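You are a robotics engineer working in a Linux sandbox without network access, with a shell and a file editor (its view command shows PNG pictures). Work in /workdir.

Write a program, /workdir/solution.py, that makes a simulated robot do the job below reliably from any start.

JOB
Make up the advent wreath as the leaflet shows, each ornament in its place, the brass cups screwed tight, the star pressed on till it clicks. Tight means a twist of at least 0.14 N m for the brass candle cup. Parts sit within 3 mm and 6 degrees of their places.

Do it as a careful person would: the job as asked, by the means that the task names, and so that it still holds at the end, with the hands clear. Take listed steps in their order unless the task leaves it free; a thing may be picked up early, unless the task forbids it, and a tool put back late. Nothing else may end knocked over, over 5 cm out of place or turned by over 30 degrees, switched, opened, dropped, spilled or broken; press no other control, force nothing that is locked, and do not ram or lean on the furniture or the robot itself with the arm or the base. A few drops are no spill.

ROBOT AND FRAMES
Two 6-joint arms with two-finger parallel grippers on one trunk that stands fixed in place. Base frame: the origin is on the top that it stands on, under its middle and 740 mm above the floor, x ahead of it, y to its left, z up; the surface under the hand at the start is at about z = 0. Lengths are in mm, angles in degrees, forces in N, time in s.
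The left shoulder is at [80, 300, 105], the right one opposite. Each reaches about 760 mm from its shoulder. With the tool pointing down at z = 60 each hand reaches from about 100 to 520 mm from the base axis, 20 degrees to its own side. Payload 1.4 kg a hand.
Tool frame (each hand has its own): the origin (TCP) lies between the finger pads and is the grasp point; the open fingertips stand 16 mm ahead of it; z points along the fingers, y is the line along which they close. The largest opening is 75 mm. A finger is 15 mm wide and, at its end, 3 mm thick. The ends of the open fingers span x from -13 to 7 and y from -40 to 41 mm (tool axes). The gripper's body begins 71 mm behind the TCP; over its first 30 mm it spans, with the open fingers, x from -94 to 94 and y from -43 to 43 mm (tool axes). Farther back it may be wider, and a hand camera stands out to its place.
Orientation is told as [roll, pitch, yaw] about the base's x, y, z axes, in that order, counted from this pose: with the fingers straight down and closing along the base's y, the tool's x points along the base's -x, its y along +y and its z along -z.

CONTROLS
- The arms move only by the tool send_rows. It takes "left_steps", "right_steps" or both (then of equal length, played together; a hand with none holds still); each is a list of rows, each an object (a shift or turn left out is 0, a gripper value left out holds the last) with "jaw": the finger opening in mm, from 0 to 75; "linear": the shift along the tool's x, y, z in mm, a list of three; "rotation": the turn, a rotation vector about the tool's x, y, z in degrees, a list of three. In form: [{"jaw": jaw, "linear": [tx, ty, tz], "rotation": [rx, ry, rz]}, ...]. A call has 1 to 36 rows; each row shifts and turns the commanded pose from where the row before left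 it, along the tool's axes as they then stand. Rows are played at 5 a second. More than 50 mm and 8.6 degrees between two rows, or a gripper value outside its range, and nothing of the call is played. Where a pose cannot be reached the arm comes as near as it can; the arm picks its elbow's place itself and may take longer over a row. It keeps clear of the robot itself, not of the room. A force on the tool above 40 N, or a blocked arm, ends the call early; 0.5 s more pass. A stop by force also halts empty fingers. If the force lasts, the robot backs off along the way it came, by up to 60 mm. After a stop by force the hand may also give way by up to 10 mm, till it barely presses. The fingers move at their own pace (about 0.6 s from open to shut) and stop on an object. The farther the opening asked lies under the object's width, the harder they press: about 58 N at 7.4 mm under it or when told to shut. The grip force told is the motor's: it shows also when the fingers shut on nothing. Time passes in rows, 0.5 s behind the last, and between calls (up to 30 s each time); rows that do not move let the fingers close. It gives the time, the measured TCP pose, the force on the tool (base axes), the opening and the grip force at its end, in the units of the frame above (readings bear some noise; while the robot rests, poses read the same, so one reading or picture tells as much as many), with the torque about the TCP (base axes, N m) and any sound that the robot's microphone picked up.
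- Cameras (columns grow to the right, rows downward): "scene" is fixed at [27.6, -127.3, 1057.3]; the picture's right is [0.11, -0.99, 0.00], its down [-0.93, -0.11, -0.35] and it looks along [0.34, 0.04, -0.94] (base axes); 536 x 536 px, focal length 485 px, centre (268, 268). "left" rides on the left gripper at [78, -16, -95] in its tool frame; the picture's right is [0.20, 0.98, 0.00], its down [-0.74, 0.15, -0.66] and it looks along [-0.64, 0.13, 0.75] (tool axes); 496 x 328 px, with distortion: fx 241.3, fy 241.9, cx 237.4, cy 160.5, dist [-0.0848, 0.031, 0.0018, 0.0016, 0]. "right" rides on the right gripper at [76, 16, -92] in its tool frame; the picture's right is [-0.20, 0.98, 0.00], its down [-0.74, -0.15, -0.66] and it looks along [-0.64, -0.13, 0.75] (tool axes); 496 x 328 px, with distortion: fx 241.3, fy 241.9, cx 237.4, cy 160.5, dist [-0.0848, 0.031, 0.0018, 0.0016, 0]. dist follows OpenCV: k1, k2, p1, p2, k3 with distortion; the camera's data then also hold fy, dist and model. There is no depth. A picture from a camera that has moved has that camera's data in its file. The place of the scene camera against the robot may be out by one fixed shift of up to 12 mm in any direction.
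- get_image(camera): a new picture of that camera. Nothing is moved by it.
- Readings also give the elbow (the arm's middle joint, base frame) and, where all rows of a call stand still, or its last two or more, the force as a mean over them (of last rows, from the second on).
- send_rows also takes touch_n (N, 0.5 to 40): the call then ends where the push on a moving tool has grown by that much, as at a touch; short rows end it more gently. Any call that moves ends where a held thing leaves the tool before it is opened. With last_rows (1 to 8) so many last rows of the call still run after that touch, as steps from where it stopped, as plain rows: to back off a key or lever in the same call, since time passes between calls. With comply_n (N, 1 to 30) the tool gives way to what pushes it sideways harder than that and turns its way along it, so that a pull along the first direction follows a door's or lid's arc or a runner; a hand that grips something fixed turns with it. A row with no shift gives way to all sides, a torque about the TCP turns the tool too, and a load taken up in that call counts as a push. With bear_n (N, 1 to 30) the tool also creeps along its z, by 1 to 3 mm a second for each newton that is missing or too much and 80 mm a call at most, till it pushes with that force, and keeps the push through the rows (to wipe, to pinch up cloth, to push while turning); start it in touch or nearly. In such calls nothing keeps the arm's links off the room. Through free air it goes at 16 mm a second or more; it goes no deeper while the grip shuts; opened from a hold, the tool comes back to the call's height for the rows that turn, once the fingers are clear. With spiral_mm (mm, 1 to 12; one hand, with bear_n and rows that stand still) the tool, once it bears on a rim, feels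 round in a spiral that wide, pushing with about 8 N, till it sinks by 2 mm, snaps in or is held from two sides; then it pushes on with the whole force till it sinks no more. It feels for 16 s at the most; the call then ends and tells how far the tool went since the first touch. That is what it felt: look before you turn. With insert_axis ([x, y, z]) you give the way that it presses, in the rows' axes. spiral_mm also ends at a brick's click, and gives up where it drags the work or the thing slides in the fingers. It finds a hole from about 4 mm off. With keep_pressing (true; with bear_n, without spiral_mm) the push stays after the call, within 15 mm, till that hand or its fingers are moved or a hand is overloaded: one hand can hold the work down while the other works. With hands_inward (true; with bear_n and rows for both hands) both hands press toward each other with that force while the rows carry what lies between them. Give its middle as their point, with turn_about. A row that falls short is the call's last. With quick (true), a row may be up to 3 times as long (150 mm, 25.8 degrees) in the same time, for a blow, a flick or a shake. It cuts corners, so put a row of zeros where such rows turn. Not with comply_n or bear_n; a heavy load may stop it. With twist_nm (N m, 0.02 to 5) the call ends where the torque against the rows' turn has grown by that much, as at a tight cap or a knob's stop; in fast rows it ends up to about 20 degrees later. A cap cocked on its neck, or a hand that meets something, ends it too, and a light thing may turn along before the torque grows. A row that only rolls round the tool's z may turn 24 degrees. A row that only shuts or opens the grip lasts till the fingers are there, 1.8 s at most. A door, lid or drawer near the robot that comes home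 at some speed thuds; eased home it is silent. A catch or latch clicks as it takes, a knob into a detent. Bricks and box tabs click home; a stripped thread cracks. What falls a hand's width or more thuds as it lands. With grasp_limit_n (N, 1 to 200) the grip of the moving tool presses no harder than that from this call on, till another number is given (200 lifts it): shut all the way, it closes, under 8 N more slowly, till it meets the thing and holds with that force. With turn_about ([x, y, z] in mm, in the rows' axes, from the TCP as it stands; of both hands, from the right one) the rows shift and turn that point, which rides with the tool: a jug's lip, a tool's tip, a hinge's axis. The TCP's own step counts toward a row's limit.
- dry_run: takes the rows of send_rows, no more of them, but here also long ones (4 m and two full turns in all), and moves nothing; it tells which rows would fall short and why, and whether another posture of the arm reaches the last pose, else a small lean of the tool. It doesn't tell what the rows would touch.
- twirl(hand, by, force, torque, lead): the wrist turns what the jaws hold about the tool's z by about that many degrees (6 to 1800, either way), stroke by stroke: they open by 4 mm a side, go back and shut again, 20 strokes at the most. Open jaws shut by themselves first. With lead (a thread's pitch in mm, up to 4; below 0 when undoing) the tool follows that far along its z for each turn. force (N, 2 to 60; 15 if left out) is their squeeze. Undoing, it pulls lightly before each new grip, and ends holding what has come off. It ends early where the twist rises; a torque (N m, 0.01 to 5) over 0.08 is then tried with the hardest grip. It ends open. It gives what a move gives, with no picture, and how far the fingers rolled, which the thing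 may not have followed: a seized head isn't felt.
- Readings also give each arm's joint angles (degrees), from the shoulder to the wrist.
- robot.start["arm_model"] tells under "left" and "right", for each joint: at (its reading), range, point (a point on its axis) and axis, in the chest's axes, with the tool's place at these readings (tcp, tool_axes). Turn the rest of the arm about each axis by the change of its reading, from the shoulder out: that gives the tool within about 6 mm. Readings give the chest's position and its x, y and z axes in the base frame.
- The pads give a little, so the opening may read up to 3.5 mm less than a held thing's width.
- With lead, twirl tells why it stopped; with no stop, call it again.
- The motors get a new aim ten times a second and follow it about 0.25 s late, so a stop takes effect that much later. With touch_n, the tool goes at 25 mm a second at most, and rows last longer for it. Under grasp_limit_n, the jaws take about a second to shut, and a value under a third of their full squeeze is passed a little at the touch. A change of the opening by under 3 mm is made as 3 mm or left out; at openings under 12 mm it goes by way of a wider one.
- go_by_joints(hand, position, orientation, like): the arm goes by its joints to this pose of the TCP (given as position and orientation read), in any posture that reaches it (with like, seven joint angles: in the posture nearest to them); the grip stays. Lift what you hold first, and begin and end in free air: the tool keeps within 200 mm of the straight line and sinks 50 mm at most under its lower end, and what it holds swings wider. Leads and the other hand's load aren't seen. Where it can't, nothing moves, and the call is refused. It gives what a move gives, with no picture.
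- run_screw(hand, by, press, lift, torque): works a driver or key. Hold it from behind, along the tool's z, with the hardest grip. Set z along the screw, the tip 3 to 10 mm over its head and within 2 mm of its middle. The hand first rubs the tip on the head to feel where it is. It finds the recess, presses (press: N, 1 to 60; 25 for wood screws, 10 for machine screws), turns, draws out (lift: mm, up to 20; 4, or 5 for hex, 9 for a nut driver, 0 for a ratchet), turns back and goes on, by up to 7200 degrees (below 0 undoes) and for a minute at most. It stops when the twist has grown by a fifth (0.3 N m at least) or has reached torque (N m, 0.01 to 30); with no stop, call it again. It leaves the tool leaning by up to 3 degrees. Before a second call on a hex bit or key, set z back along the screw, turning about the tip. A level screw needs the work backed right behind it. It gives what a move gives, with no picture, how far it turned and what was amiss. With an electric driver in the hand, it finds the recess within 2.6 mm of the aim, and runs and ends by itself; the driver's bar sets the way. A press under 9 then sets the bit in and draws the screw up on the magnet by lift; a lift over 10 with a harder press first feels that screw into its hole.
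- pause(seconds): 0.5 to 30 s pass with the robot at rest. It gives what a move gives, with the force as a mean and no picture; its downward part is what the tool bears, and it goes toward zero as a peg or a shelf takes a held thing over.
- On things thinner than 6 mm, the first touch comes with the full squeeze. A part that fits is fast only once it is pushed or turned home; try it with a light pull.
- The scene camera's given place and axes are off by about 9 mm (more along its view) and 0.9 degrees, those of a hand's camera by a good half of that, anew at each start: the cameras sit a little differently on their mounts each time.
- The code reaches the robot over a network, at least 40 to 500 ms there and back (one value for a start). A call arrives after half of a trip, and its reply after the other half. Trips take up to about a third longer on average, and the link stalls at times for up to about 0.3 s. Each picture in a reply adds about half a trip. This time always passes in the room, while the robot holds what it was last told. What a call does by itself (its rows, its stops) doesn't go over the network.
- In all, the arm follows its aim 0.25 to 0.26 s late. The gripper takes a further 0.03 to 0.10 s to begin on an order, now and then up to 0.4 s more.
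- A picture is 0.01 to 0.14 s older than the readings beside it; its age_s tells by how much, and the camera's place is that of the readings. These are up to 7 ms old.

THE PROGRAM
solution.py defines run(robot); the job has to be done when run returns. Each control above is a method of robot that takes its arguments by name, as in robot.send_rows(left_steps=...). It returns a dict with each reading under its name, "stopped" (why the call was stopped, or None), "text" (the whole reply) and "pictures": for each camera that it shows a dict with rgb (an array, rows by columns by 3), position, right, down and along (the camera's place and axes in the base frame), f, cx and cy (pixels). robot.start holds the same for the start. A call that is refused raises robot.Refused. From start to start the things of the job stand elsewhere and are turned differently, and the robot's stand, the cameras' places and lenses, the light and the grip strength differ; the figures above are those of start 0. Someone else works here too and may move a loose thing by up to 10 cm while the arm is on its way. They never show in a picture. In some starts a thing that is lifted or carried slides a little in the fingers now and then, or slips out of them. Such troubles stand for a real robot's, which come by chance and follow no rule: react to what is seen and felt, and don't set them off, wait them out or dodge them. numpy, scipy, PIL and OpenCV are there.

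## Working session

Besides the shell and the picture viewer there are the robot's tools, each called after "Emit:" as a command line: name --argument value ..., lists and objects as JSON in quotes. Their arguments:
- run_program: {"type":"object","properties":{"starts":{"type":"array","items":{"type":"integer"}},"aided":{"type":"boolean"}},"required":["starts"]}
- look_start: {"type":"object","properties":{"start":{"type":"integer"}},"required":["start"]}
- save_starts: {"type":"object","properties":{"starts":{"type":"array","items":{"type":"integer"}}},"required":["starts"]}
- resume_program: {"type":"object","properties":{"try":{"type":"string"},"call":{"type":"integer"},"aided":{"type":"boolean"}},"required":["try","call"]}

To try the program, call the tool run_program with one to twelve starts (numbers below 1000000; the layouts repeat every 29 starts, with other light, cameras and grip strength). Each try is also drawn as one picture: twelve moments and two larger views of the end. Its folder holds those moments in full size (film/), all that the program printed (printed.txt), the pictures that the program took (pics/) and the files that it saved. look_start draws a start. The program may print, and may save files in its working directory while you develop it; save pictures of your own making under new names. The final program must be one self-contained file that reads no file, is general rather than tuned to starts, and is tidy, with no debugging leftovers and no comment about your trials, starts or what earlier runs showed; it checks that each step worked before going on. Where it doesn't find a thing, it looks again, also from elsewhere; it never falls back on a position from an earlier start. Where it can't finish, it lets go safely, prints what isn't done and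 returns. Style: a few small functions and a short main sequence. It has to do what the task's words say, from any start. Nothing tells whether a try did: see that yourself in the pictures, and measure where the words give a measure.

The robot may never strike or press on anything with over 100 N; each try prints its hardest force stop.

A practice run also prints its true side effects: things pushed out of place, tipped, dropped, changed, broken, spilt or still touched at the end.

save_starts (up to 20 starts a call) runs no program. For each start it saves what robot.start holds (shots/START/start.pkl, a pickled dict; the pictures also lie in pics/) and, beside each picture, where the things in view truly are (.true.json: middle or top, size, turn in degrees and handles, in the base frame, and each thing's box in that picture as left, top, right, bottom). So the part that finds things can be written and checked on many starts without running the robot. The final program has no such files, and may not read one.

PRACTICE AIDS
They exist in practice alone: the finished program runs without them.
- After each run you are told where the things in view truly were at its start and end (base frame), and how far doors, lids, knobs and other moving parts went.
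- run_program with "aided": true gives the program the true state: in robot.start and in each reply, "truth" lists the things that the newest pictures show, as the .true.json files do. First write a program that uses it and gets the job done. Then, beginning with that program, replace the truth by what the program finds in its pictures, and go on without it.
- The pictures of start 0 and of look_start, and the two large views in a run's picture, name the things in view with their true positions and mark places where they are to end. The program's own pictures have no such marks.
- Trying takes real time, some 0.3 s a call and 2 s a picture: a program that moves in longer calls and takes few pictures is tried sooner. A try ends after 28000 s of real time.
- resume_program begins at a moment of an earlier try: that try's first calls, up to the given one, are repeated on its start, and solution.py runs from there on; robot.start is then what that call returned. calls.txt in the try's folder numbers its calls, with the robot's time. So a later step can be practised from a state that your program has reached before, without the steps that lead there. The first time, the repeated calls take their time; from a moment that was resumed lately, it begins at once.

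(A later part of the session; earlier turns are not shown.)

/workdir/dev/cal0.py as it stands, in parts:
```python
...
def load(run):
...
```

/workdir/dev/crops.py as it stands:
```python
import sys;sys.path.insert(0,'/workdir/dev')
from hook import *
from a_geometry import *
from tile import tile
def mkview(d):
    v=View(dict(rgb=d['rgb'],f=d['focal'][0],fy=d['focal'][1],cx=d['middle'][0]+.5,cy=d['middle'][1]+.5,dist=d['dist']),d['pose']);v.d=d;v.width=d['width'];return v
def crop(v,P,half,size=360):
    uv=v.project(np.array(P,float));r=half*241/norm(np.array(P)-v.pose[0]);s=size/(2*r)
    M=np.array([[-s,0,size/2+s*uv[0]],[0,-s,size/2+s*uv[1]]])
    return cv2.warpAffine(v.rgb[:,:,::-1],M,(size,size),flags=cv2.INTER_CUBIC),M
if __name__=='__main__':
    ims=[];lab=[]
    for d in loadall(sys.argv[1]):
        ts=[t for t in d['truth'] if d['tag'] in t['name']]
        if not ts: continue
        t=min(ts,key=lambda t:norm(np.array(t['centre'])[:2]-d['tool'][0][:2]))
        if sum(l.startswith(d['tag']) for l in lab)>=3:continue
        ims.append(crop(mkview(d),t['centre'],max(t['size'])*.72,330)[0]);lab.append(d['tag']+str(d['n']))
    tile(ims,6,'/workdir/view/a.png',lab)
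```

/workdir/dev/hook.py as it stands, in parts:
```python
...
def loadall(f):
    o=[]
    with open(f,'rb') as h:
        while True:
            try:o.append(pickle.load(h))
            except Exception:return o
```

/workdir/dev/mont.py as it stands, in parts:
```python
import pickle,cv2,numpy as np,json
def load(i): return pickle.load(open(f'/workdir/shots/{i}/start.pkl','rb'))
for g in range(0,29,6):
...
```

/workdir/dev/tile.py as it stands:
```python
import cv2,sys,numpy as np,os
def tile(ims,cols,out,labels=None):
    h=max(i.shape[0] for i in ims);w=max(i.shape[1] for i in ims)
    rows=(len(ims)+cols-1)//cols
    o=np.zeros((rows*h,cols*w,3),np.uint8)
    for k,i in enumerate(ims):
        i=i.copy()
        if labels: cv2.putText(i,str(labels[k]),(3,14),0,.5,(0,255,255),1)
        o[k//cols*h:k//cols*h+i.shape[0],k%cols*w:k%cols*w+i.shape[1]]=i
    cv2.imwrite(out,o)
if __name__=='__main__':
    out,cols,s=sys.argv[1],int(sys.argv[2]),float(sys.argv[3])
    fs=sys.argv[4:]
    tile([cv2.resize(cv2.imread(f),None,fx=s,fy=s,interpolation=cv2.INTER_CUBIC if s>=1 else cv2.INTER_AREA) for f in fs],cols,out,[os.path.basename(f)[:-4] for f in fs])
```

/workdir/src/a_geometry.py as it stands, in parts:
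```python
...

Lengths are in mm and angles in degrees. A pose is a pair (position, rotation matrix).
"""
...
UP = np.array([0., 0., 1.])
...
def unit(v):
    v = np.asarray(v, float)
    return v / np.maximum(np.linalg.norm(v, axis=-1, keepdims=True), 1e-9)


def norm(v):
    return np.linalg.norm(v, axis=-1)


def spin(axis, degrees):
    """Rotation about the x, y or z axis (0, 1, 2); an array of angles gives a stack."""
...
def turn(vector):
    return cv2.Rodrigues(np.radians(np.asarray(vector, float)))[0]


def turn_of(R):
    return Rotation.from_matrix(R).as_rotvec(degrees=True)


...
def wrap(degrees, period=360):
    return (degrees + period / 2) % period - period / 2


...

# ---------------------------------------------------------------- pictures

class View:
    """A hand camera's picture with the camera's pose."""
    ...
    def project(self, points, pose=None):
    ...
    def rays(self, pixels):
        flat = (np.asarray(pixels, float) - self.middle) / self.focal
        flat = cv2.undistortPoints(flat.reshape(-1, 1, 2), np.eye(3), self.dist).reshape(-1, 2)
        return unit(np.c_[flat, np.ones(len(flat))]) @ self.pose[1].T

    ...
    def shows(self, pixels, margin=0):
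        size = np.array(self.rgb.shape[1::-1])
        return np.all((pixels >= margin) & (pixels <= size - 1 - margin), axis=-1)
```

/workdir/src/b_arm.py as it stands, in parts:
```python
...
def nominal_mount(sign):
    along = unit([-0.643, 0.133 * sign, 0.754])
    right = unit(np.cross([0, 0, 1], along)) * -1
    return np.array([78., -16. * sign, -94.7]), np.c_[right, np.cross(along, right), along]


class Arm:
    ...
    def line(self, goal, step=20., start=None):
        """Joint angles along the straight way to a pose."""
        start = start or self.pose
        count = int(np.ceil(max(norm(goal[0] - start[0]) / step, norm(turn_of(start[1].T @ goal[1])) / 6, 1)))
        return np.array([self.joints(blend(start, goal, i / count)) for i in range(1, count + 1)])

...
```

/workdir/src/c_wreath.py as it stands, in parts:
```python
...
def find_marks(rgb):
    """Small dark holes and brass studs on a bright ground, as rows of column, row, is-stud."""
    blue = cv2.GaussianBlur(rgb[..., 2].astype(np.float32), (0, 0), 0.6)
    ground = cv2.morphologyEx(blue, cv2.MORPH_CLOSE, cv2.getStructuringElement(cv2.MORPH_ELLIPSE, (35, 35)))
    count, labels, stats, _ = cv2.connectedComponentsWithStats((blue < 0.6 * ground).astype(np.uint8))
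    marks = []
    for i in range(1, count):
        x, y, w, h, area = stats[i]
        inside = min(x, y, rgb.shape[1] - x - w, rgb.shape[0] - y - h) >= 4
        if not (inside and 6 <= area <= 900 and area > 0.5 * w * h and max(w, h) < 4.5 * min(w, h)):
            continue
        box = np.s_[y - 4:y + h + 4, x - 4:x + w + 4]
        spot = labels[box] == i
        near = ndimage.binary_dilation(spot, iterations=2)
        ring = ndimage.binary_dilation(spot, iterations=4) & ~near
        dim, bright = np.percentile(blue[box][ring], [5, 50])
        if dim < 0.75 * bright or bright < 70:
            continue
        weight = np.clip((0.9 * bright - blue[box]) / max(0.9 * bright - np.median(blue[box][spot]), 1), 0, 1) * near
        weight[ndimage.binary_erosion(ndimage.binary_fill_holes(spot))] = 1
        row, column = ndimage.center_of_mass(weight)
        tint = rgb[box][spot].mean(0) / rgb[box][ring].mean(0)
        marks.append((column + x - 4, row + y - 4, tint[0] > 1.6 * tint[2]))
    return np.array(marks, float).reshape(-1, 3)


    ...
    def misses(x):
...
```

View /workdir/view/a.png

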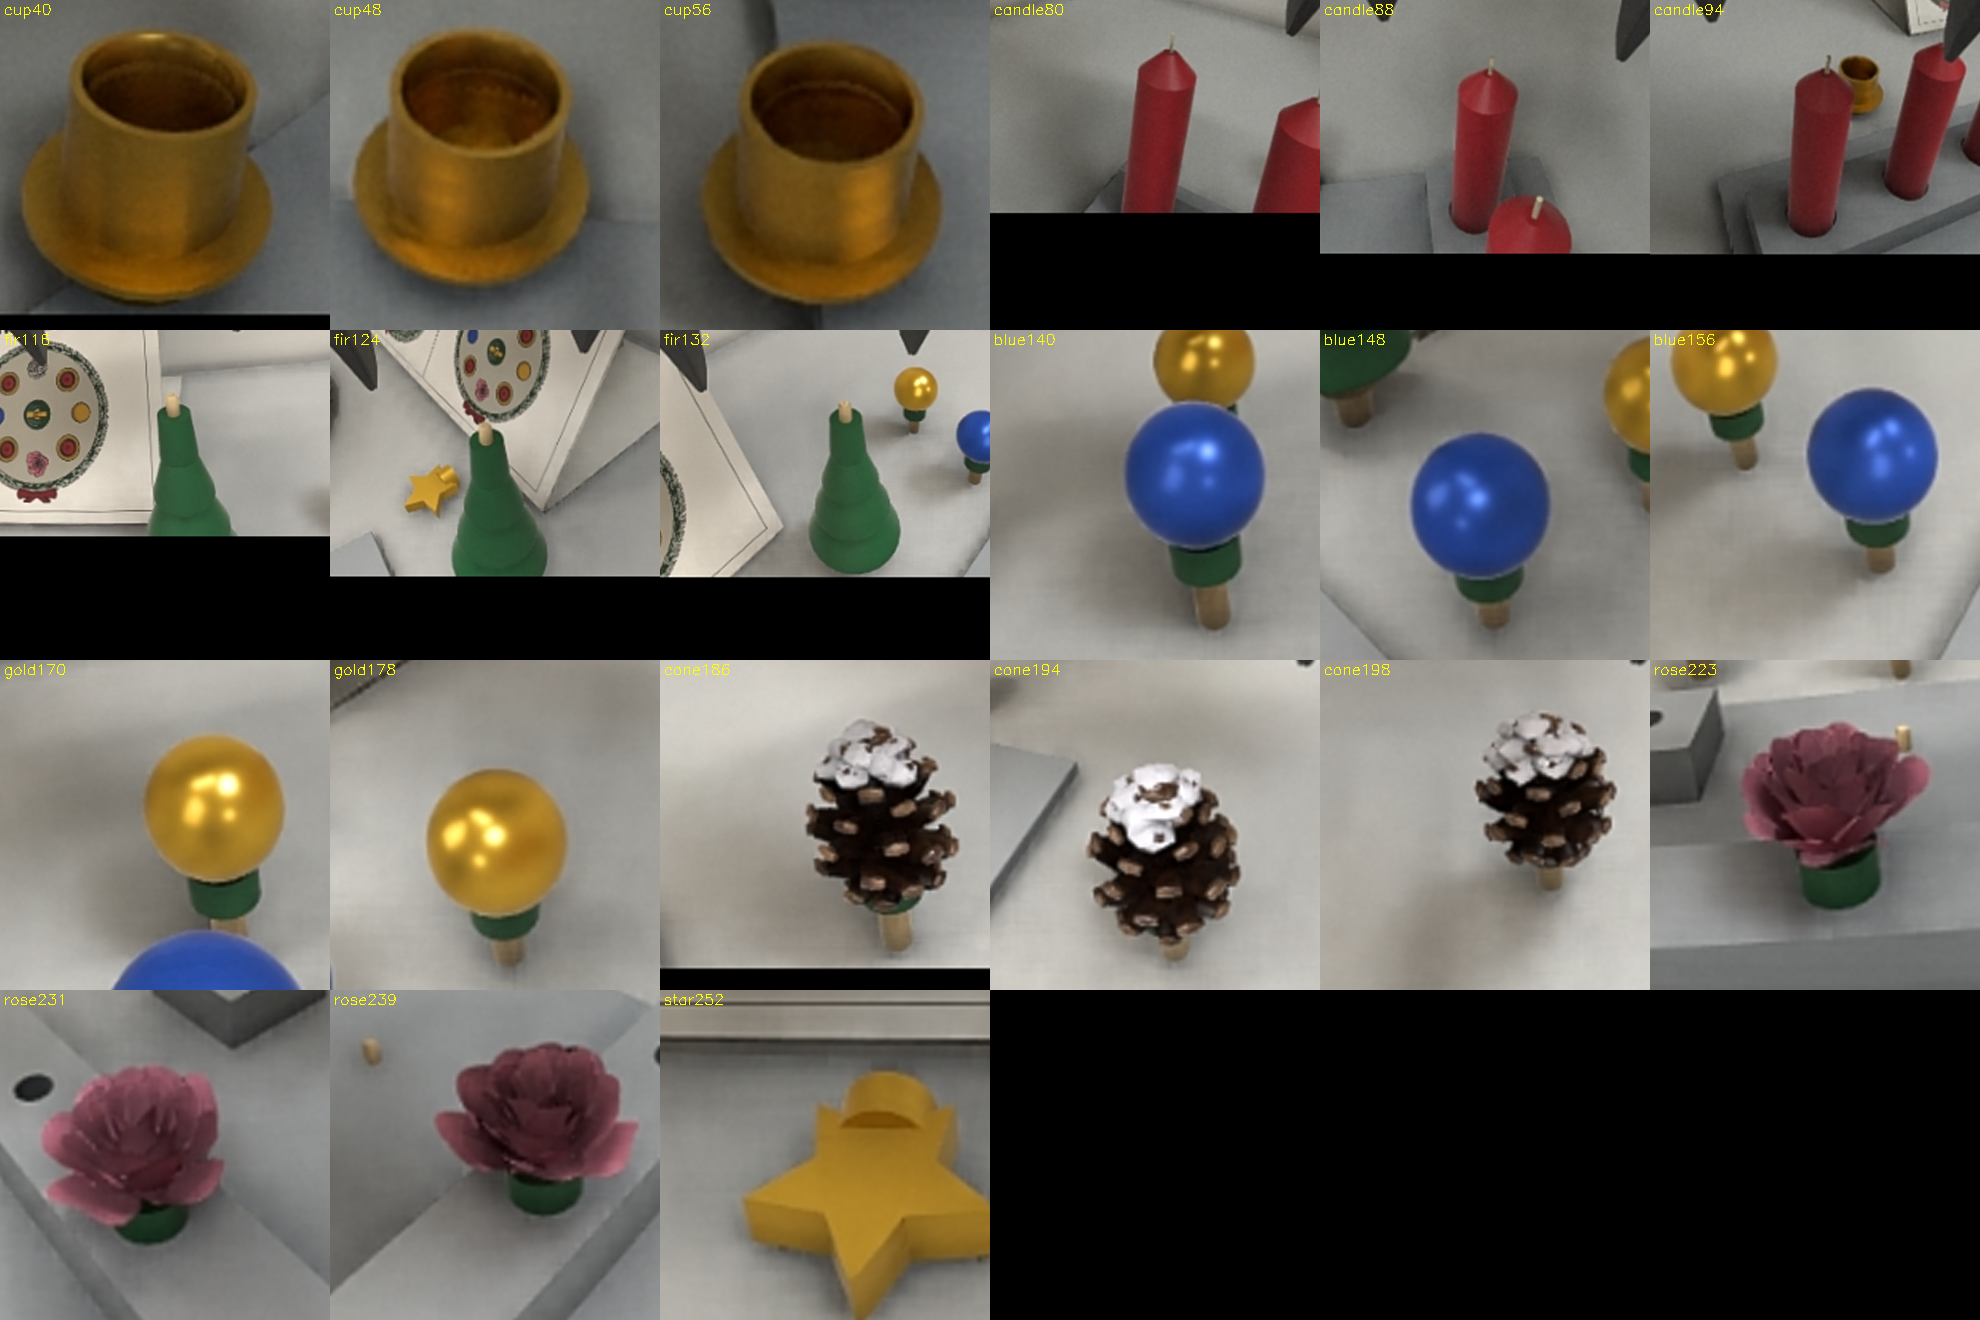

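```bash
cd /workdir; cat > dev/col0.py <<'E'
from crops import *
import json,pickle
# hue/sat/val statistics in the middle of true boxes, after grey-world balance
S={}
for i in range(29):
    d=pickle.load(open(f'/workdir/shots/{i}/start.pkl','rb'))
    for cam in('left','right'):
        im=d['pictures'][cam]['rgb'].astype(np.float32);mx,mn=im.max(2),im.min(2)
        g=np.median(im[(mx-mn<.22*mx)&(mx>90)&(mx<250)],axis=0);S.setdefault('wb',[]).append(np.r_[g/g.mean(),g.mean()/100])
        hsv=cv2.cvtColor(im/g*.6,cv2.COLOR_RGB2HSV)
        S.setdefault('finger',[]).append(np.median(hsv[200:230,130:150].reshape(-1,3),0))
        for t in json.load(open(f'/workdir/shots/{i}/pics/000_{cam}.true.json'))['things']:
            if 'box' in t:
                l,tp,r,b=t['box'];l=max(l,0);tp=max(tp,0);p=hsv[tp:b,l:r].reshape(-1,3);p=p[p[:,1]>.3]
                if len(p)>150: p[:,0]=(p[:,0]+60)%360-60;S.setdefault(t['name'],[]).append(np.percentile(p,[15,50,85],axis=0).T.ravel())
for k,v in S.items(): print(k,len(v),'\n  min',np.percentile(v,10,axis=0),'\n  max',np.percentile(v,90,axis=0))
E
python3 dev/col0.py; python3 - <<'E'
import sys;sys.path.insert(0,'/workdir/dev')
from crops import *
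import pickle
ims=[]
for i in (8,19,27,28,22,7):
    d=pickle.load(open(f'/workdir/shots/{i}/start.pkl','rb'));c=d['pictures']['scene']
    v=View(c,(c['position'],np.c_[c['right'],c['down'],c['along']]))
    X,Y=np.meshgrid(np.linspace(1000,-300,520),np.linspace(1000,-1000,800),indexing='ij')
    uv=v.project(np.stack([X,Y,0*X],-1)).astype(np.float32)
    im=cv2.remap(c['rgb'][:,:,::-1],uv[...,0],uv[...,1],cv2.INTER_LINEAR)
    for x in range(-200,1000,200): cv2.line(im,(0,int((1000-x)/2.5)),(800,int((1000-x)/2.5)),(255,0,0),1);cv2.putText(im,str(x),(0,int((1000-x)/2.5)),0,.4,(255,255,0))
    for y in range(-800,1000,200): cv2.line(im,(int((1000-y)/2.5),0),(int((1000-y)/2.5),520),(255,0,0),1);cv2.putText(im,str(y),(int((1000-y)/2.5),515),0,.4,(255,255,0))
    ims.append(cv2.resize(im,None,fx=.8,fy=.8,interpolation=cv2.INTER_AREA))
tile(ims,3,'/workdir/view/a.png',(8,19,27,28,22,7))
E
grep -h leaflet -r shots/8/pics/000_scene.true.json | python3 -c "
import json,sys
print([t for t in json.load(sys.stdin)['things'] if 'leaf' in t['name']])"; cat runs/006_start23/dev.txt | sed -n 4p
```

```text
wb 58 
  min [0.99 1.   0.95 1.35] 
  max [1.04 1.02 1.   1.75]
finger 58 
  min [40.55  0.02  0.18] 
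  max [248.09   0.04   0.24]
wreath base 22 
  min [107.15 115.48 121.09   0.32   0.36   0.39   0.09   0.13   0.2 ] 
  max [119.57 124.44 127.18   0.33   0.39   0.5    0.2    0.28   0.37]
red advent candle 99 
  min [-4.94 -3.67 -2.48  0.43  0.61  0.68  0.3   0.37  0.53] 
  max [-3.63 -2.58 -1.01  0.54  0.67  0.73  0.46  0.54  0.67]
brass candle cup 41 
  min [28.66 35.65 37.16  0.52  0.7   0.84  0.25  0.39  0.45] 
  max [35.55 38.47 41.37  0.65  0.83  1.    0.37  0.56  0.84]
candle board 17 
  min [-4.81 -3.53 -2.39  0.46  0.63  0.69  0.3   0.38  0.55] 
  max [-3.76 -1.74 35.89  0.53  0.7   0.78  0.41  0.52  0.64]
gold bauble pick 17 
  min [38.29 39.96 41.5   0.38  0.65  0.76  0.31  0.51  0.57] 
  max [40.12 41.65 48.38  0.51  0.76  0.8   0.5   0.58  0.69]
pine cone pick 23 
  min [ 7.76 18.78 23.35  0.33  0.46  0.67  0.03  0.06  0.14] 
  max [16.11 21.82 28.09  0.36  0.58  0.92  0.05  0.1   0.24]
blue bauble pick 20 
  min [197.81 223.45 225.22   0.39   0.69   0.73   0.33   0.43   0.51] 
  max [223.38 224.26 225.91   0.59   0.73   0.76   0.49   0.56   0.7 ]
tall wooden fir 25 
  min [126.17 132.98 135.58   0.34   0.41   0.46   0.2    0.24   0.28] 
  max [135.33 138.55 141.     0.41   0.49   0.53   0.28   0.3    0.35]
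tree star 26 
  min [38.32 40.16 41.05  0.49  0.7   0.74  0.38  0.54  0.62] 
  max [40.49 42.07 43.32  0.56  0.75  0.79  0.51  0.68  0.74]
pink rose pick 17 
  min [-18.29 -16.22 -14.71   0.36   0.41   0.44   0.17   0.23   0.32] 
  max [-13.63 -11.44  -6.9    0.4    0.46   0.56   0.43   0.53   0.63]
trimmings board 18 
  min [-16.85 -10.6   27.38   0.36   0.44   0.51   0.08   0.28   0.43] 
  max [ 71.21 164.97 224.41   0.47   0.74   0.78   0.44   0.55   0.65]
advent wreath leaflet 4 
  min [-7.87 -0.57 12.43  0.34  0.51  0.6   0.24  0.37  0.5 ] 
  max [-2.62  1.5  38.49  0.37  0.54  0.66  0.41  0.51  0.65]
[{'name': 'advent wreath leaflet', 'centre': [633.0, -70.0, 133.0], 'size': [420.0, 193.0, 265.0], 'yaw': -90.0, 'tilt': 0, 'foot_top_z': [0.0, 265.0], 'box': [297, 93, 531, 319]}]
   # 36 send_rows {} [162.0, 239.4, 136.0] f [-0.5, 1.6, -7.2] t [-0.02, -0.09, 0.07] w 74.9 0.1 {'stopped': 'stopped in row 3 (left hand): the arm was blocked (forearm on something outside); the commanded pose is now the measured one', 'left hand out of reach, approached as far as the arm can': "row 2 (row 2: the arm would meet the robot's body; short by 8.0 mm and 0.0 degrees)", 'the left forearm leant on something, up to 46 N': '', 'hardest press of base, trunk or arm so far': '46 N', 'stops so far': 1, 'stopped in row 3 (left hand)': 'the arm was blocked (forearm on something outside); the commanded pose is now the measured one'}
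```

View /workdir/view/a.png

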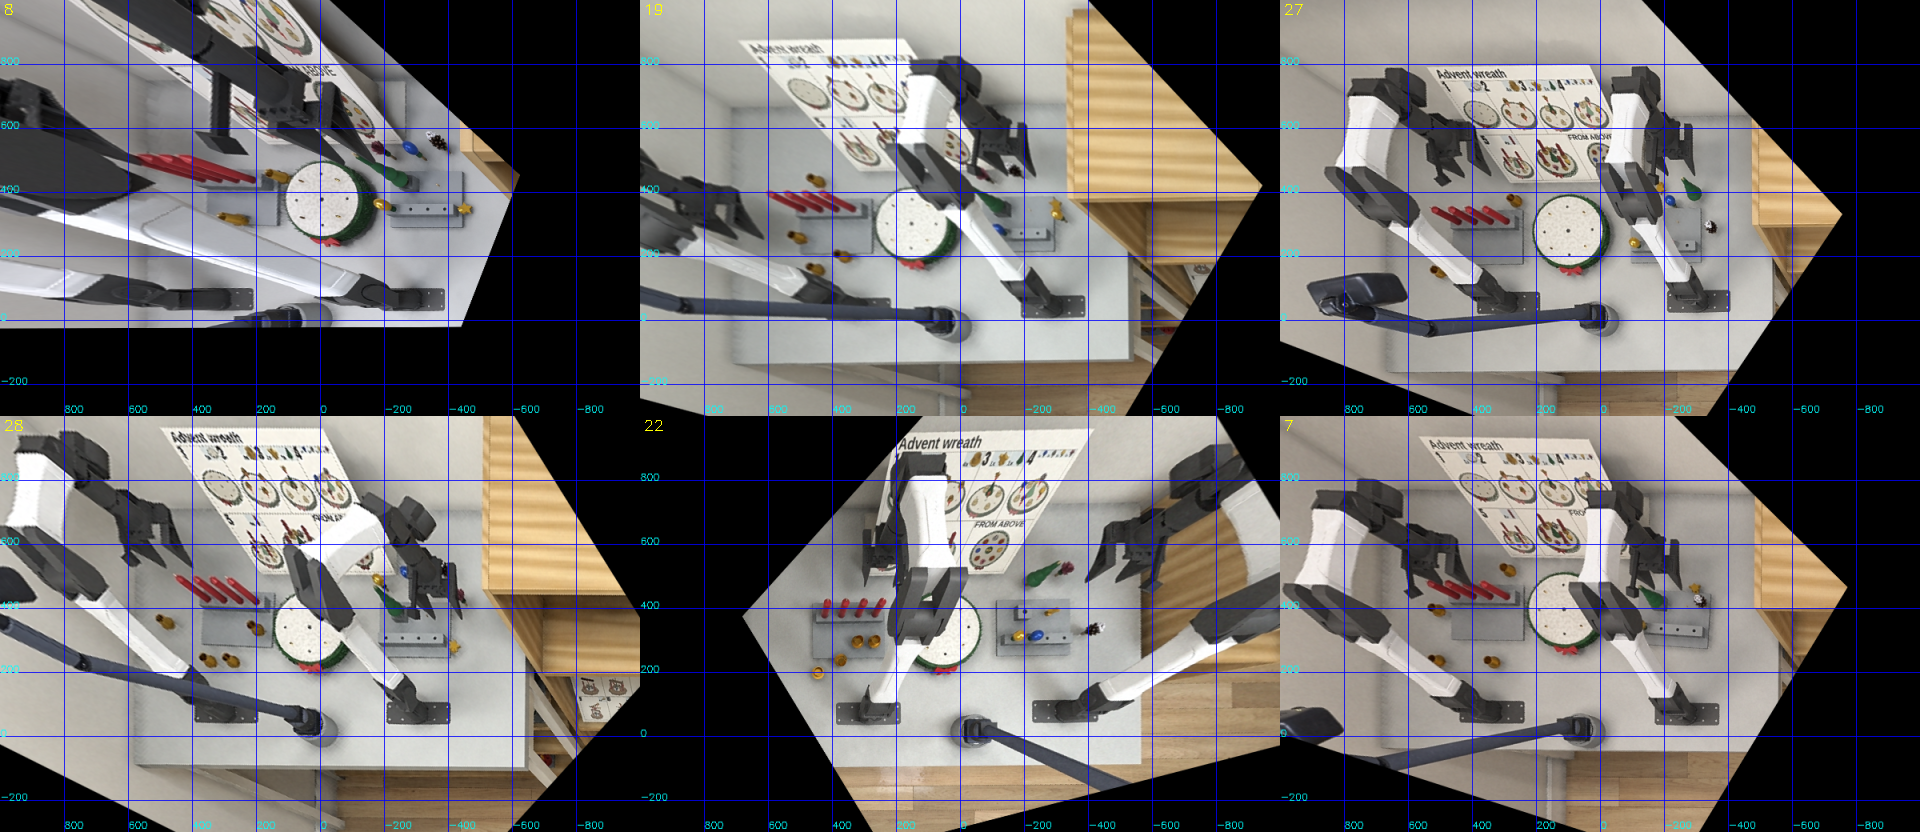

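```bash
cd /workdir; cat > dev/fing0.py <<'E'
from crops import *
from b_arm import *
import glob
# carve the finger's side profile: intersect silhouette rays with the pad plane, and triangulate corners by jaw motion
mp,mR=nominal_mount(1);mp=np.array([80.3,-21.5,-96.1]);mR=turn([.11,-.37,0])@mR
v=View(dict(rgb=np.zeros((328,496,3)),f=241.3,fy=241.9,cx=237.4,cy=160.5,dist=[-0.0848,0.031,0.0018,0.0016,0]),(mp,mR))
z=lambda x,y:[(x+.5)/2-.5,(y+150+.5)/2-.5]
def onpad(px,y):
    d=v.rays([z(*p) for p in px]);return mp+d*((y-mp[1])/d[:,1])[:,None]
print('far edge of +y pad',onpad([(618,146),(610,170),(605,230),(598,310),(590,410)],37.5))
print('near edge of +y pad',onpad([(630,150),(650,200),(690,310),(722,372),(745,418)],37.5))
for a,b in [((113,350),(363,385)),((243,366),(491,395))]:
    d=v.rays([z(*a),z(*b)]);A=np.c_[d[0],-d[1]];t=np.linalg.lstsq(A,[0,-37.5,0],rcond=None)[0];print(mp+d[0]*t[0],mp+d[1]*t[1])
for a,b in [((792,350),(1613-992,335)),((847,461),(1641-992,455)),((672,210),(1520-992,192))]:
    d=v.rays([z(*a),z(*b)]);A=np.c_[d[0],-d[1]];t=np.linalg.lstsq(A,[0,37.5,0],rcond=None)[0];print(mp+d[0]*t[0],mp+d[1]*t[1])
ims=[]
import pickle
for i,(x,y) in ((2,(60,30)),(13,(110,0)),(25,(380,130)),(4,(330,210))):
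    c=pickle.load(open(f'/workdir/shots/{i}/start.pkl','rb'))['pictures']['scene']['rgb'][y:y+170,x:x+150,::-1]
    ims.append(cv2.resize(((c/255.)**.6*255).astype(np.uint8),None,fx=3.2,fy=3.2,interpolation=cv2.INTER_CUBIC))
tile(ims,4,'/workdir/view/a.png')
E
python3 dev/fing0.py
```

```text
far edge of +y pad [[  2.55  37.5   14.93]
 [ -4.96  37.5   12.58]
 [-16.35  37.5   -1.46]
 [-30.8   37.5  -19.42]
 [-47.16  37.5  -41.26]]
near edge of +y pad [[  7.01  37.5    7.67]
 [  7.43  37.5  -12.36]
 [  7.24  37.5  -43.28]
 [  9.67  37.5  -57.4 ]
 [ 10.98  37.5  -65.82]]
[  5.63 -61.14 -62.55] [  5.35 -23.65 -63.19]
[  7.64 -41.43 -63.43] [  7.51  -3.93 -63.72]
[  5.84  59.29 -49.22] [  5.65  21.79 -49.52]
[  5.21  59.68 -69.43] [  4.97  22.19 -70.15]
[  5.55  44.36 -12.66] [  4.8    6.89 -13.36]
```

View /workdir/view/a.png

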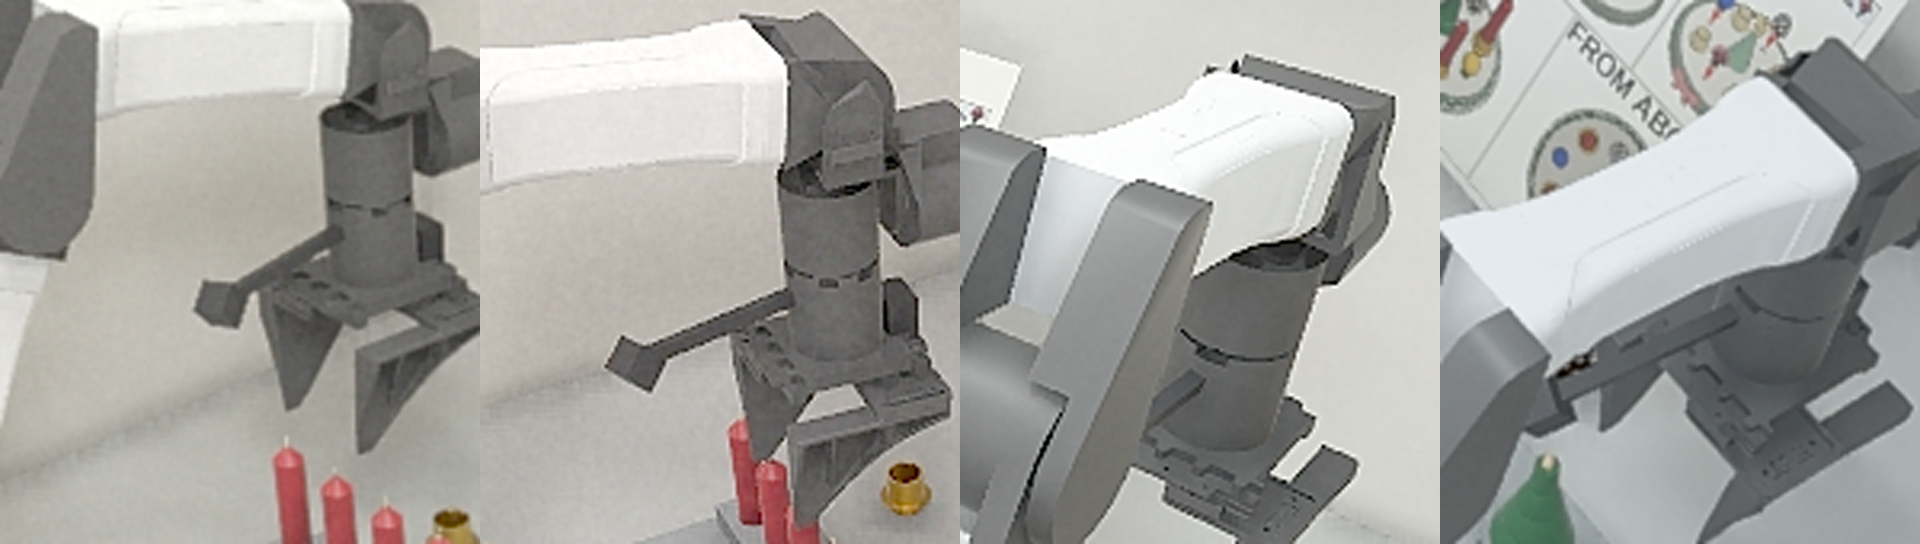

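```bash
cd /workdir/src; cat > d_shapes.py <<'E'
from c_wreath import *
# ---------------------------------------------------------------- shapes and colours of the parts


def lathe(*rings):
    """Corner points of a convex body of revolution, from (height, radius) pairs."""
    around = spin(2, np.arange(0, 360, 15.))[:, :, 0]
    return np.vstack([around * radius + height * UP for height, radius in rings])


def ball(height, radius):
    return lathe(*[(height + radius * np.sin(a), radius * np.cos(a)) for a in np.radians(np.arange(-90, 91, 15))])


def star_points(height, outer, inner, half):
    """The five arms of the star, which stands in the x-z plane."""
    outline = [spin(1, 36. * k) @ (UP * (inner if k % 2 else outer)) + height * UP for k in range(10)]
    arms = [[outline[k - 1], outline[k], outline[k + 1], outline[(k + 5) % 10]] for k in range(0, 10, 2)]
    return [np.vstack([np.array(arm) + [0, y, 0] for y in (-half, half)]) for arm in arms]


STEM = [("wood", lathe((0, 2.8), (1, 3.5), (18, 3.5)), 0), ("green", lathe((18, 8), (26, 8)), 0)]
# Each part is a list of convex pieces: colour, corner points above the part's foot, roughness.
SHAPES = {
    "cup": [("gold", lathe((0, 10), (8, 10)), 0), ("gold", lathe((8, 19), (10, 19)), 0),
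            ("gold", lathe((10, 13.5), (30, 13.5)), 0)],
    "candle": [("red", lathe((0, 10.5), (88, 10.5), (95, 1)), 0)],
    "fir": [("wood", lathe((0, 4.5), (18, 4.5)), 0), ("green", lathe((18, 23), (42, 15)), 0),
            ("green", lathe((42, 18), (62, 11)), 0), ("green", lathe((62, 14), (82, 8)), 0),
            ("green", lathe((82, 8), (106, 7)), 0), ("wood", lathe((106, 3), (114, 3)), 0)],
    "star": [("gold", lathe((0, 7), (11, 7)), 0)] + [("gold", arm, 0) for arm in star_points(18, 18, 8, 4)],
    "blue": STEM + [("blue", ball(41, 15), 0)],
    "gold": STEM + [("gold", ball(41, 15), 0)],
    "cone": STEM + [("cone", lathe((26, 8), (31, 14), (39, 16.5), (48, 14), (56, 10), (61, 4)), 1.5)],
    "rose": STEM + [("pink", lathe((26, 7), (32, 14), (40, 17), (47, 12), (49, 6)), 2)],
}


def colour_masks(view):
    """Where each of the parts' colours shows in a view, and where the dark gripper does."""
    if not hasattr(view, "masks"):
        rgb = view.rgb.astype(np.float32)
        high, low = rgb.max(2), rgb.min(2)
        greys = rgb[(high - low < 0.22 * high) & (high > 90) & (high < 250)]
        view.balanced = rgb * 0.6 / (np.median(greys, axis=0) if len(greys) else 150)
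        hue, sat, val = cv2.split(cv2.cvtColor(cv2.GaussianBlur(view.balanced, (0, 0), 0.6), cv2.COLOR_RGB2HSV))
        hue = wrap(hue - 120) + 120
        warm = (hue > 17) & (hue < 58)
        glare = warm & (val > 0.88) & (sat > 0.2)
        view.masks = {
            "gold": warm & (sat > 0.52) & (val > 0.13) | glare,
            "wood": warm & (sat > 0.2) & (sat < 0.62) & (val > 0.2),
            "red": (hue > -10) & (hue < 8) & (sat > 0.4) & (val > 0.2),
            "pink": (hue > -35) & (hue < -4) & (sat > 0.22) & (sat < 0.62) & (val > 0.1),
            "blue": (hue > 205) & (hue < 245) & (sat > 0.42) & (val > 0.15),
            "green": (hue > 95) & (hue < 170) & (sat > 0.25) & (val > 0.06),
            "cone": (hue > -5) & (hue < 40) & (sat > 0.25) & (val < 0.3) | (val < 0.075),
            "hand": (sat < 0.16) & (val < 0.33) & (val > 0.075),
        }
    return view.masks


def hulls(view, shape, pose):
    """For each piece the corner points of its outline: in the part's frame and in the picture."""
    out = []
    for _, points, _ in shape:
        pixels = view.project(points @ pose[1].T + pose[0])
        corners = cv2.convexHull(pixels.astype(np.float32), returnPoints=False)[:, 0]
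        out.append((points[corners], pixels[corners]))
    return out


def outward(pixels):
    sides = np.roll(pixels, -1, axis=0) - pixels
    return unit(np.c_[sides[:, 1], -sides[:, 0]]), norm(sides)


def outline(view, shape, pose):
    """Evenly spread points of a part's silhouette: piece, point, pixel and outward normal."""
    pieces = hulls(view, shape, pose)
    sides = [outward(pixels) for _, pixels in pieces]
    for i, ((points, pixels), (normals, lengths)) in enumerate(zip(pieces, sides)):
        ends = np.cumsum(lengths)
        along = np.linspace(0, ends[-1], int(np.clip(ends[-1] / 1.5, 8, 150)), endpoint=False)
        side = np.minimum(np.searchsorted(ends, along, side="right"), len(ends) - 1)
        share = (1 - (ends[side] - along) / np.maximum(lengths[side], 1e-6))[:, None]
        spots = points[side] * (1 - share) + np.roll(points, -1, axis=0)[side] * share
        at = view.project(spots @ pose[1].T + pose[0])
        free = view.shows(at, 4)
        for j, ((_, other), (other_normals, _)) in enumerate(zip(pieces, sides)):
            if j != i:
                free &= ((at + normals[side]) @ other_normals.T - (other * other_normals).sum(1)).max(1) > 0.5
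        yield i, spots[free], at[free], normals[side][free]


def sample(image, pixels):
    pixels = pixels.astype(np.float32)
    return cv2.remap(image, pixels[..., 0], pixels[..., 1], cv2.INTER_LINEAR, borderMode=cv2.BORDER_REPLICATE)


def find_edges(view, colour, pixels, normals, reach):
    """How far along each normal the colour ends, to a fraction of a pixel; NaN where it is not seen to."""
    masks = colour_masks(view)
    steps = np.arange(-reach - 2, reach + 2.1, 1.)
    inside = sample(masks[colour].astype(np.float32), pixels[:, None] + normals[:, None] * steps[:, None]) > 0.5
    ends = inside[:, :-3] & inside[:, 1:-2] & ~inside[:, 2:-1] & ~inside[:, 3:]
    places = steps[1:-2] + 0.5
    shift = places[np.where(ends, abs(places), 99).argmin(1)]
    across = np.arange(-2.75, 3, 0.5)
    line = pixels[:, None] + normals[:, None] * (shift[:, None] + across)[..., None]
    colours = sample(view.balanced, line)
    contrast = colours[:, :2].mean(1) - colours[:, -2:].mean(1)
    share = np.einsum("nkc,nc->nk", colours - colours[:, -2:].mean(1, keepdims=True), contrast)
    share = np.clip((share / np.maximum(norm(contrast) ** 2, 1e-6)[:, None] - 0.5) * 1.6 + 0.5, 0, 1)
    covered = sample(masks["hand"].astype(np.float32), line[:, -1:])[:, 0] > 0.5
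    good = ends.any(1) & ~covered & (norm(contrast) > 0.06) & view.shows(line, 1).all(1)
    return np.where(good, shift + share.sum(1) * 0.5 - 3, np.nan)


def edge_points(view, shape, pose, reach):
    """Silhouette points with the edges found near them: points, pixels, normals, spreads in pixels."""
    found = [np.zeros((0, 8))]
    scale = view.focal[0] / norm(pose[0] - view.pose[0])
    for i, points, pixels, normals in outline(view, shape, pose):
        colour, _, rough = shape[i]
        if len(points):
            shift = find_edges(view, colour, pixels, normals, max(reach, int(2 * rough * scale)))
            spread = np.full(len(points), 0.7 + 3 * rough * scale)
            found.append(np.c_[points, pixels + normals * shift[:, None], normals, spread][~np.isnan(shift)])
    found = np.vstack(found)
    return found[:, :3], found[:, 3:5], found[:, 5:7], found[:, 7]


def refine(misses, pose, rounds=3):
    """Gauss-Newton on a pose; misses(pose) gives the residuals."""
    def moved(step):
        return pose[0] + step[:3], turn(step[3:]) @ pose[1]

    for _ in range(rounds):
        now = misses(pose)
        slopes = np.stack([(misses(moved(step)) - now) / 0.01 for step in np.eye(6) * 0.01], 1)
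        pose = moved(-np.linalg.solve(slopes.T @ slopes + 1e-3 * np.eye(6), slopes.T @ now))
    return pose


def fit_part(views, shape, pose, prior, reaches=(12, 8, 5, 3, 2, 2)):
    """Moves a part's pose until its silhouette lies on the edges in the views."""
    for reach in reaches:
        edges = [(view, *edge_points(view, shape, pose, reach)) for view in views]

        def gaps(at):
            return np.concatenate([((view.project(points @ at[1].T + at[0]) - pixels) * normals).sum(1) / spread
                                   for view, points, pixels, normals, spread in edges])

        for _ in range(2):
            weight = 1 / np.sqrt(1 + (gaps(pose) / (0.35 * reach)) ** 2) * min(1, 3 / reach)
            pose = refine(lambda at: np.r_[gaps(at) * weight, prior(at)], pose, 1)
    return pose


def near_pose(pose, shift, tilt, twist=30.):
    """A prior that holds a pose near this one; shift may differ by axis."""
    def prior(at):
        return np.r_[(at[0] - pose[0]) / shift, turn_of(pose[1].T @ at[1]) / [tilt, tilt, twist]]
    return prior
E
python3 - <<'E'
import re
p='/workdir/src/c_wreath.py';s=open(p).read()
s=s.replace("""        row, column = ndimage.center_of_mass(weight)
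""","""        row, column = ndimage.center_of_mass(weight + 1e-6 * spot)
""")
open(p,'w').write(s)
E
cat >> /workdir/dev/crops.py <<'E'
def overlay(v,shape,pose,half,mid,size=330):
    from d_shapes import outline,edge_points
    im,M=crop(v,pose[0]+pose[1][:,2]*mid,half,size);T=lambda p:tuple(np.round((M@[p[0],p[1],1])*16).astype(int))
    for i,P,px,n in outline(v,shape,pose):
        for p in px: cv2.circle(im,T(p),10,(255,255,0),-1,cv2.LINE_AA,4)
    for p in edge_points(v,shape,pose,3)[1]: cv2.circle(im,T(p),10,(255,0,255),-1,cv2.LINE_AA,4)
    return im
E
cat > /workdir/dev/fit0.py <<'E'
from crops import *
from d_shapes import *
import time
NAMES={'cup':'cup','candle':'advent candle','fir':'fir','blue':'blue','gold':'gold','cone':'cone','rose':'rose','star':'star'}
def data(kind):
    out=[]
    for run in('21','1','23'):
        D=loadall(f'/workdir/runs/006_start{run}/views.pkl');w=pickle.load(open(f'/workdir/runs/006_start{run}/cal.pkl','rb'))[0]
        ds=[d for d in D if d['tag']==kind]
        if not ds or (run!='21' and kind=='cup'): continue
        d=ds[0];t=min([t for t in d['truth'] if NAMES[kind] in t['name']],key=lambda t:norm(np.array(t['centre'])[:2]-d['tool'][0][:2]))
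        W=d['truth'][0];W0=np.array(W['centre'])+spin(2,W['yaw']+90)@[6.5,0,0]
        p=np.r_[t['centre'][:2],t['foot_top_z'][0]]+np.r_[w[:2]-W0[:2],0]
        out.append(([mkview(d) for d in ds],p,t))
    return out
if __name__=='__main__':
    ims=[]
    for kind in('cup','candle','fir','blue','cone','rose'):
        for k,(vs,p,t) in enumerate(data(kind)):
            pose=(p,np.eye(3));t0=time.time()
            f=fit_part(vs,SHAPES[kind],pose,near_pose(pose,10,1),(20,14,10,8,5,3,2,2))
            print(kind,len(vs),f[0]-p,turn_of(f[1]),time.time()-t0)
            h=t['size'][2]
            if k==0:
              for v in vs[:3]:
                g=fit_part([v],SHAPES[kind],f,near_pose(f,1,.5),(3,2,2));ims.append(overlay(v,SHAPES[kind],g,max(t['size'])*.6,h/2))
    tile(ims,6,'/workdir/view/a.png')
E
cd /workdir/dev; python3 fit0.py
```

```text
cup 5 [-5.6   4.13  0.83] [ 1.94 -0.25 13.67] 0.22381281852722168
candle 5 [-5.39  4.19  4.24] [1.13 0.53 6.5 ] 0.17493581771850586
candle 3 [-0.2   2.2   3.41] [  0.37  -0.21 -14.65] 0.11817312240600586
candle 3 [7.71 1.14 2.84] [0.67 0.49 7.63] 0.11859965324401855
fir 3 [-10.36  -8.77  -1.03] [-1.74  0.77 39.09] 0.15788841247558594
fir 3 [-8.51 -7.46  0.08] [ -0.92  -0.94 -30.71] 0.17013120651245117
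fir 5 [-13.72  -6.68   0.5 ] [-1.37  0.56 21.99] 0.27460527420043945
blue 4 [-12.57  -6.11  -2.19] [ -0.97  -0.22 -19.94] 0.17015600204467773
blue 6 [-9.05 -2.27 -0.51] [  0.43  -0.05 -11.06] 0.25287771224975586
blue 4 [-13.52  -2.53   1.21] [ -0.51  -0.75 -30.91] 0.17574691772460938
cone 6 [-6.71 -0.73 10.88] [ 0.14 -0.03  3.48] 0.24222946166992188
cone 2 [-2.35 -5.78 15.54] [ 0.04 -0.13  1.89] 0.09782075881958008
rose 4 [-11.64  -1.     0.01] [-0.12 -0.31  6.27] 0.16293597221374512
rose 2 [-8.53 -7.76  1.08] [-0.47 -0.45  2.38] 0.0906820297241211
```

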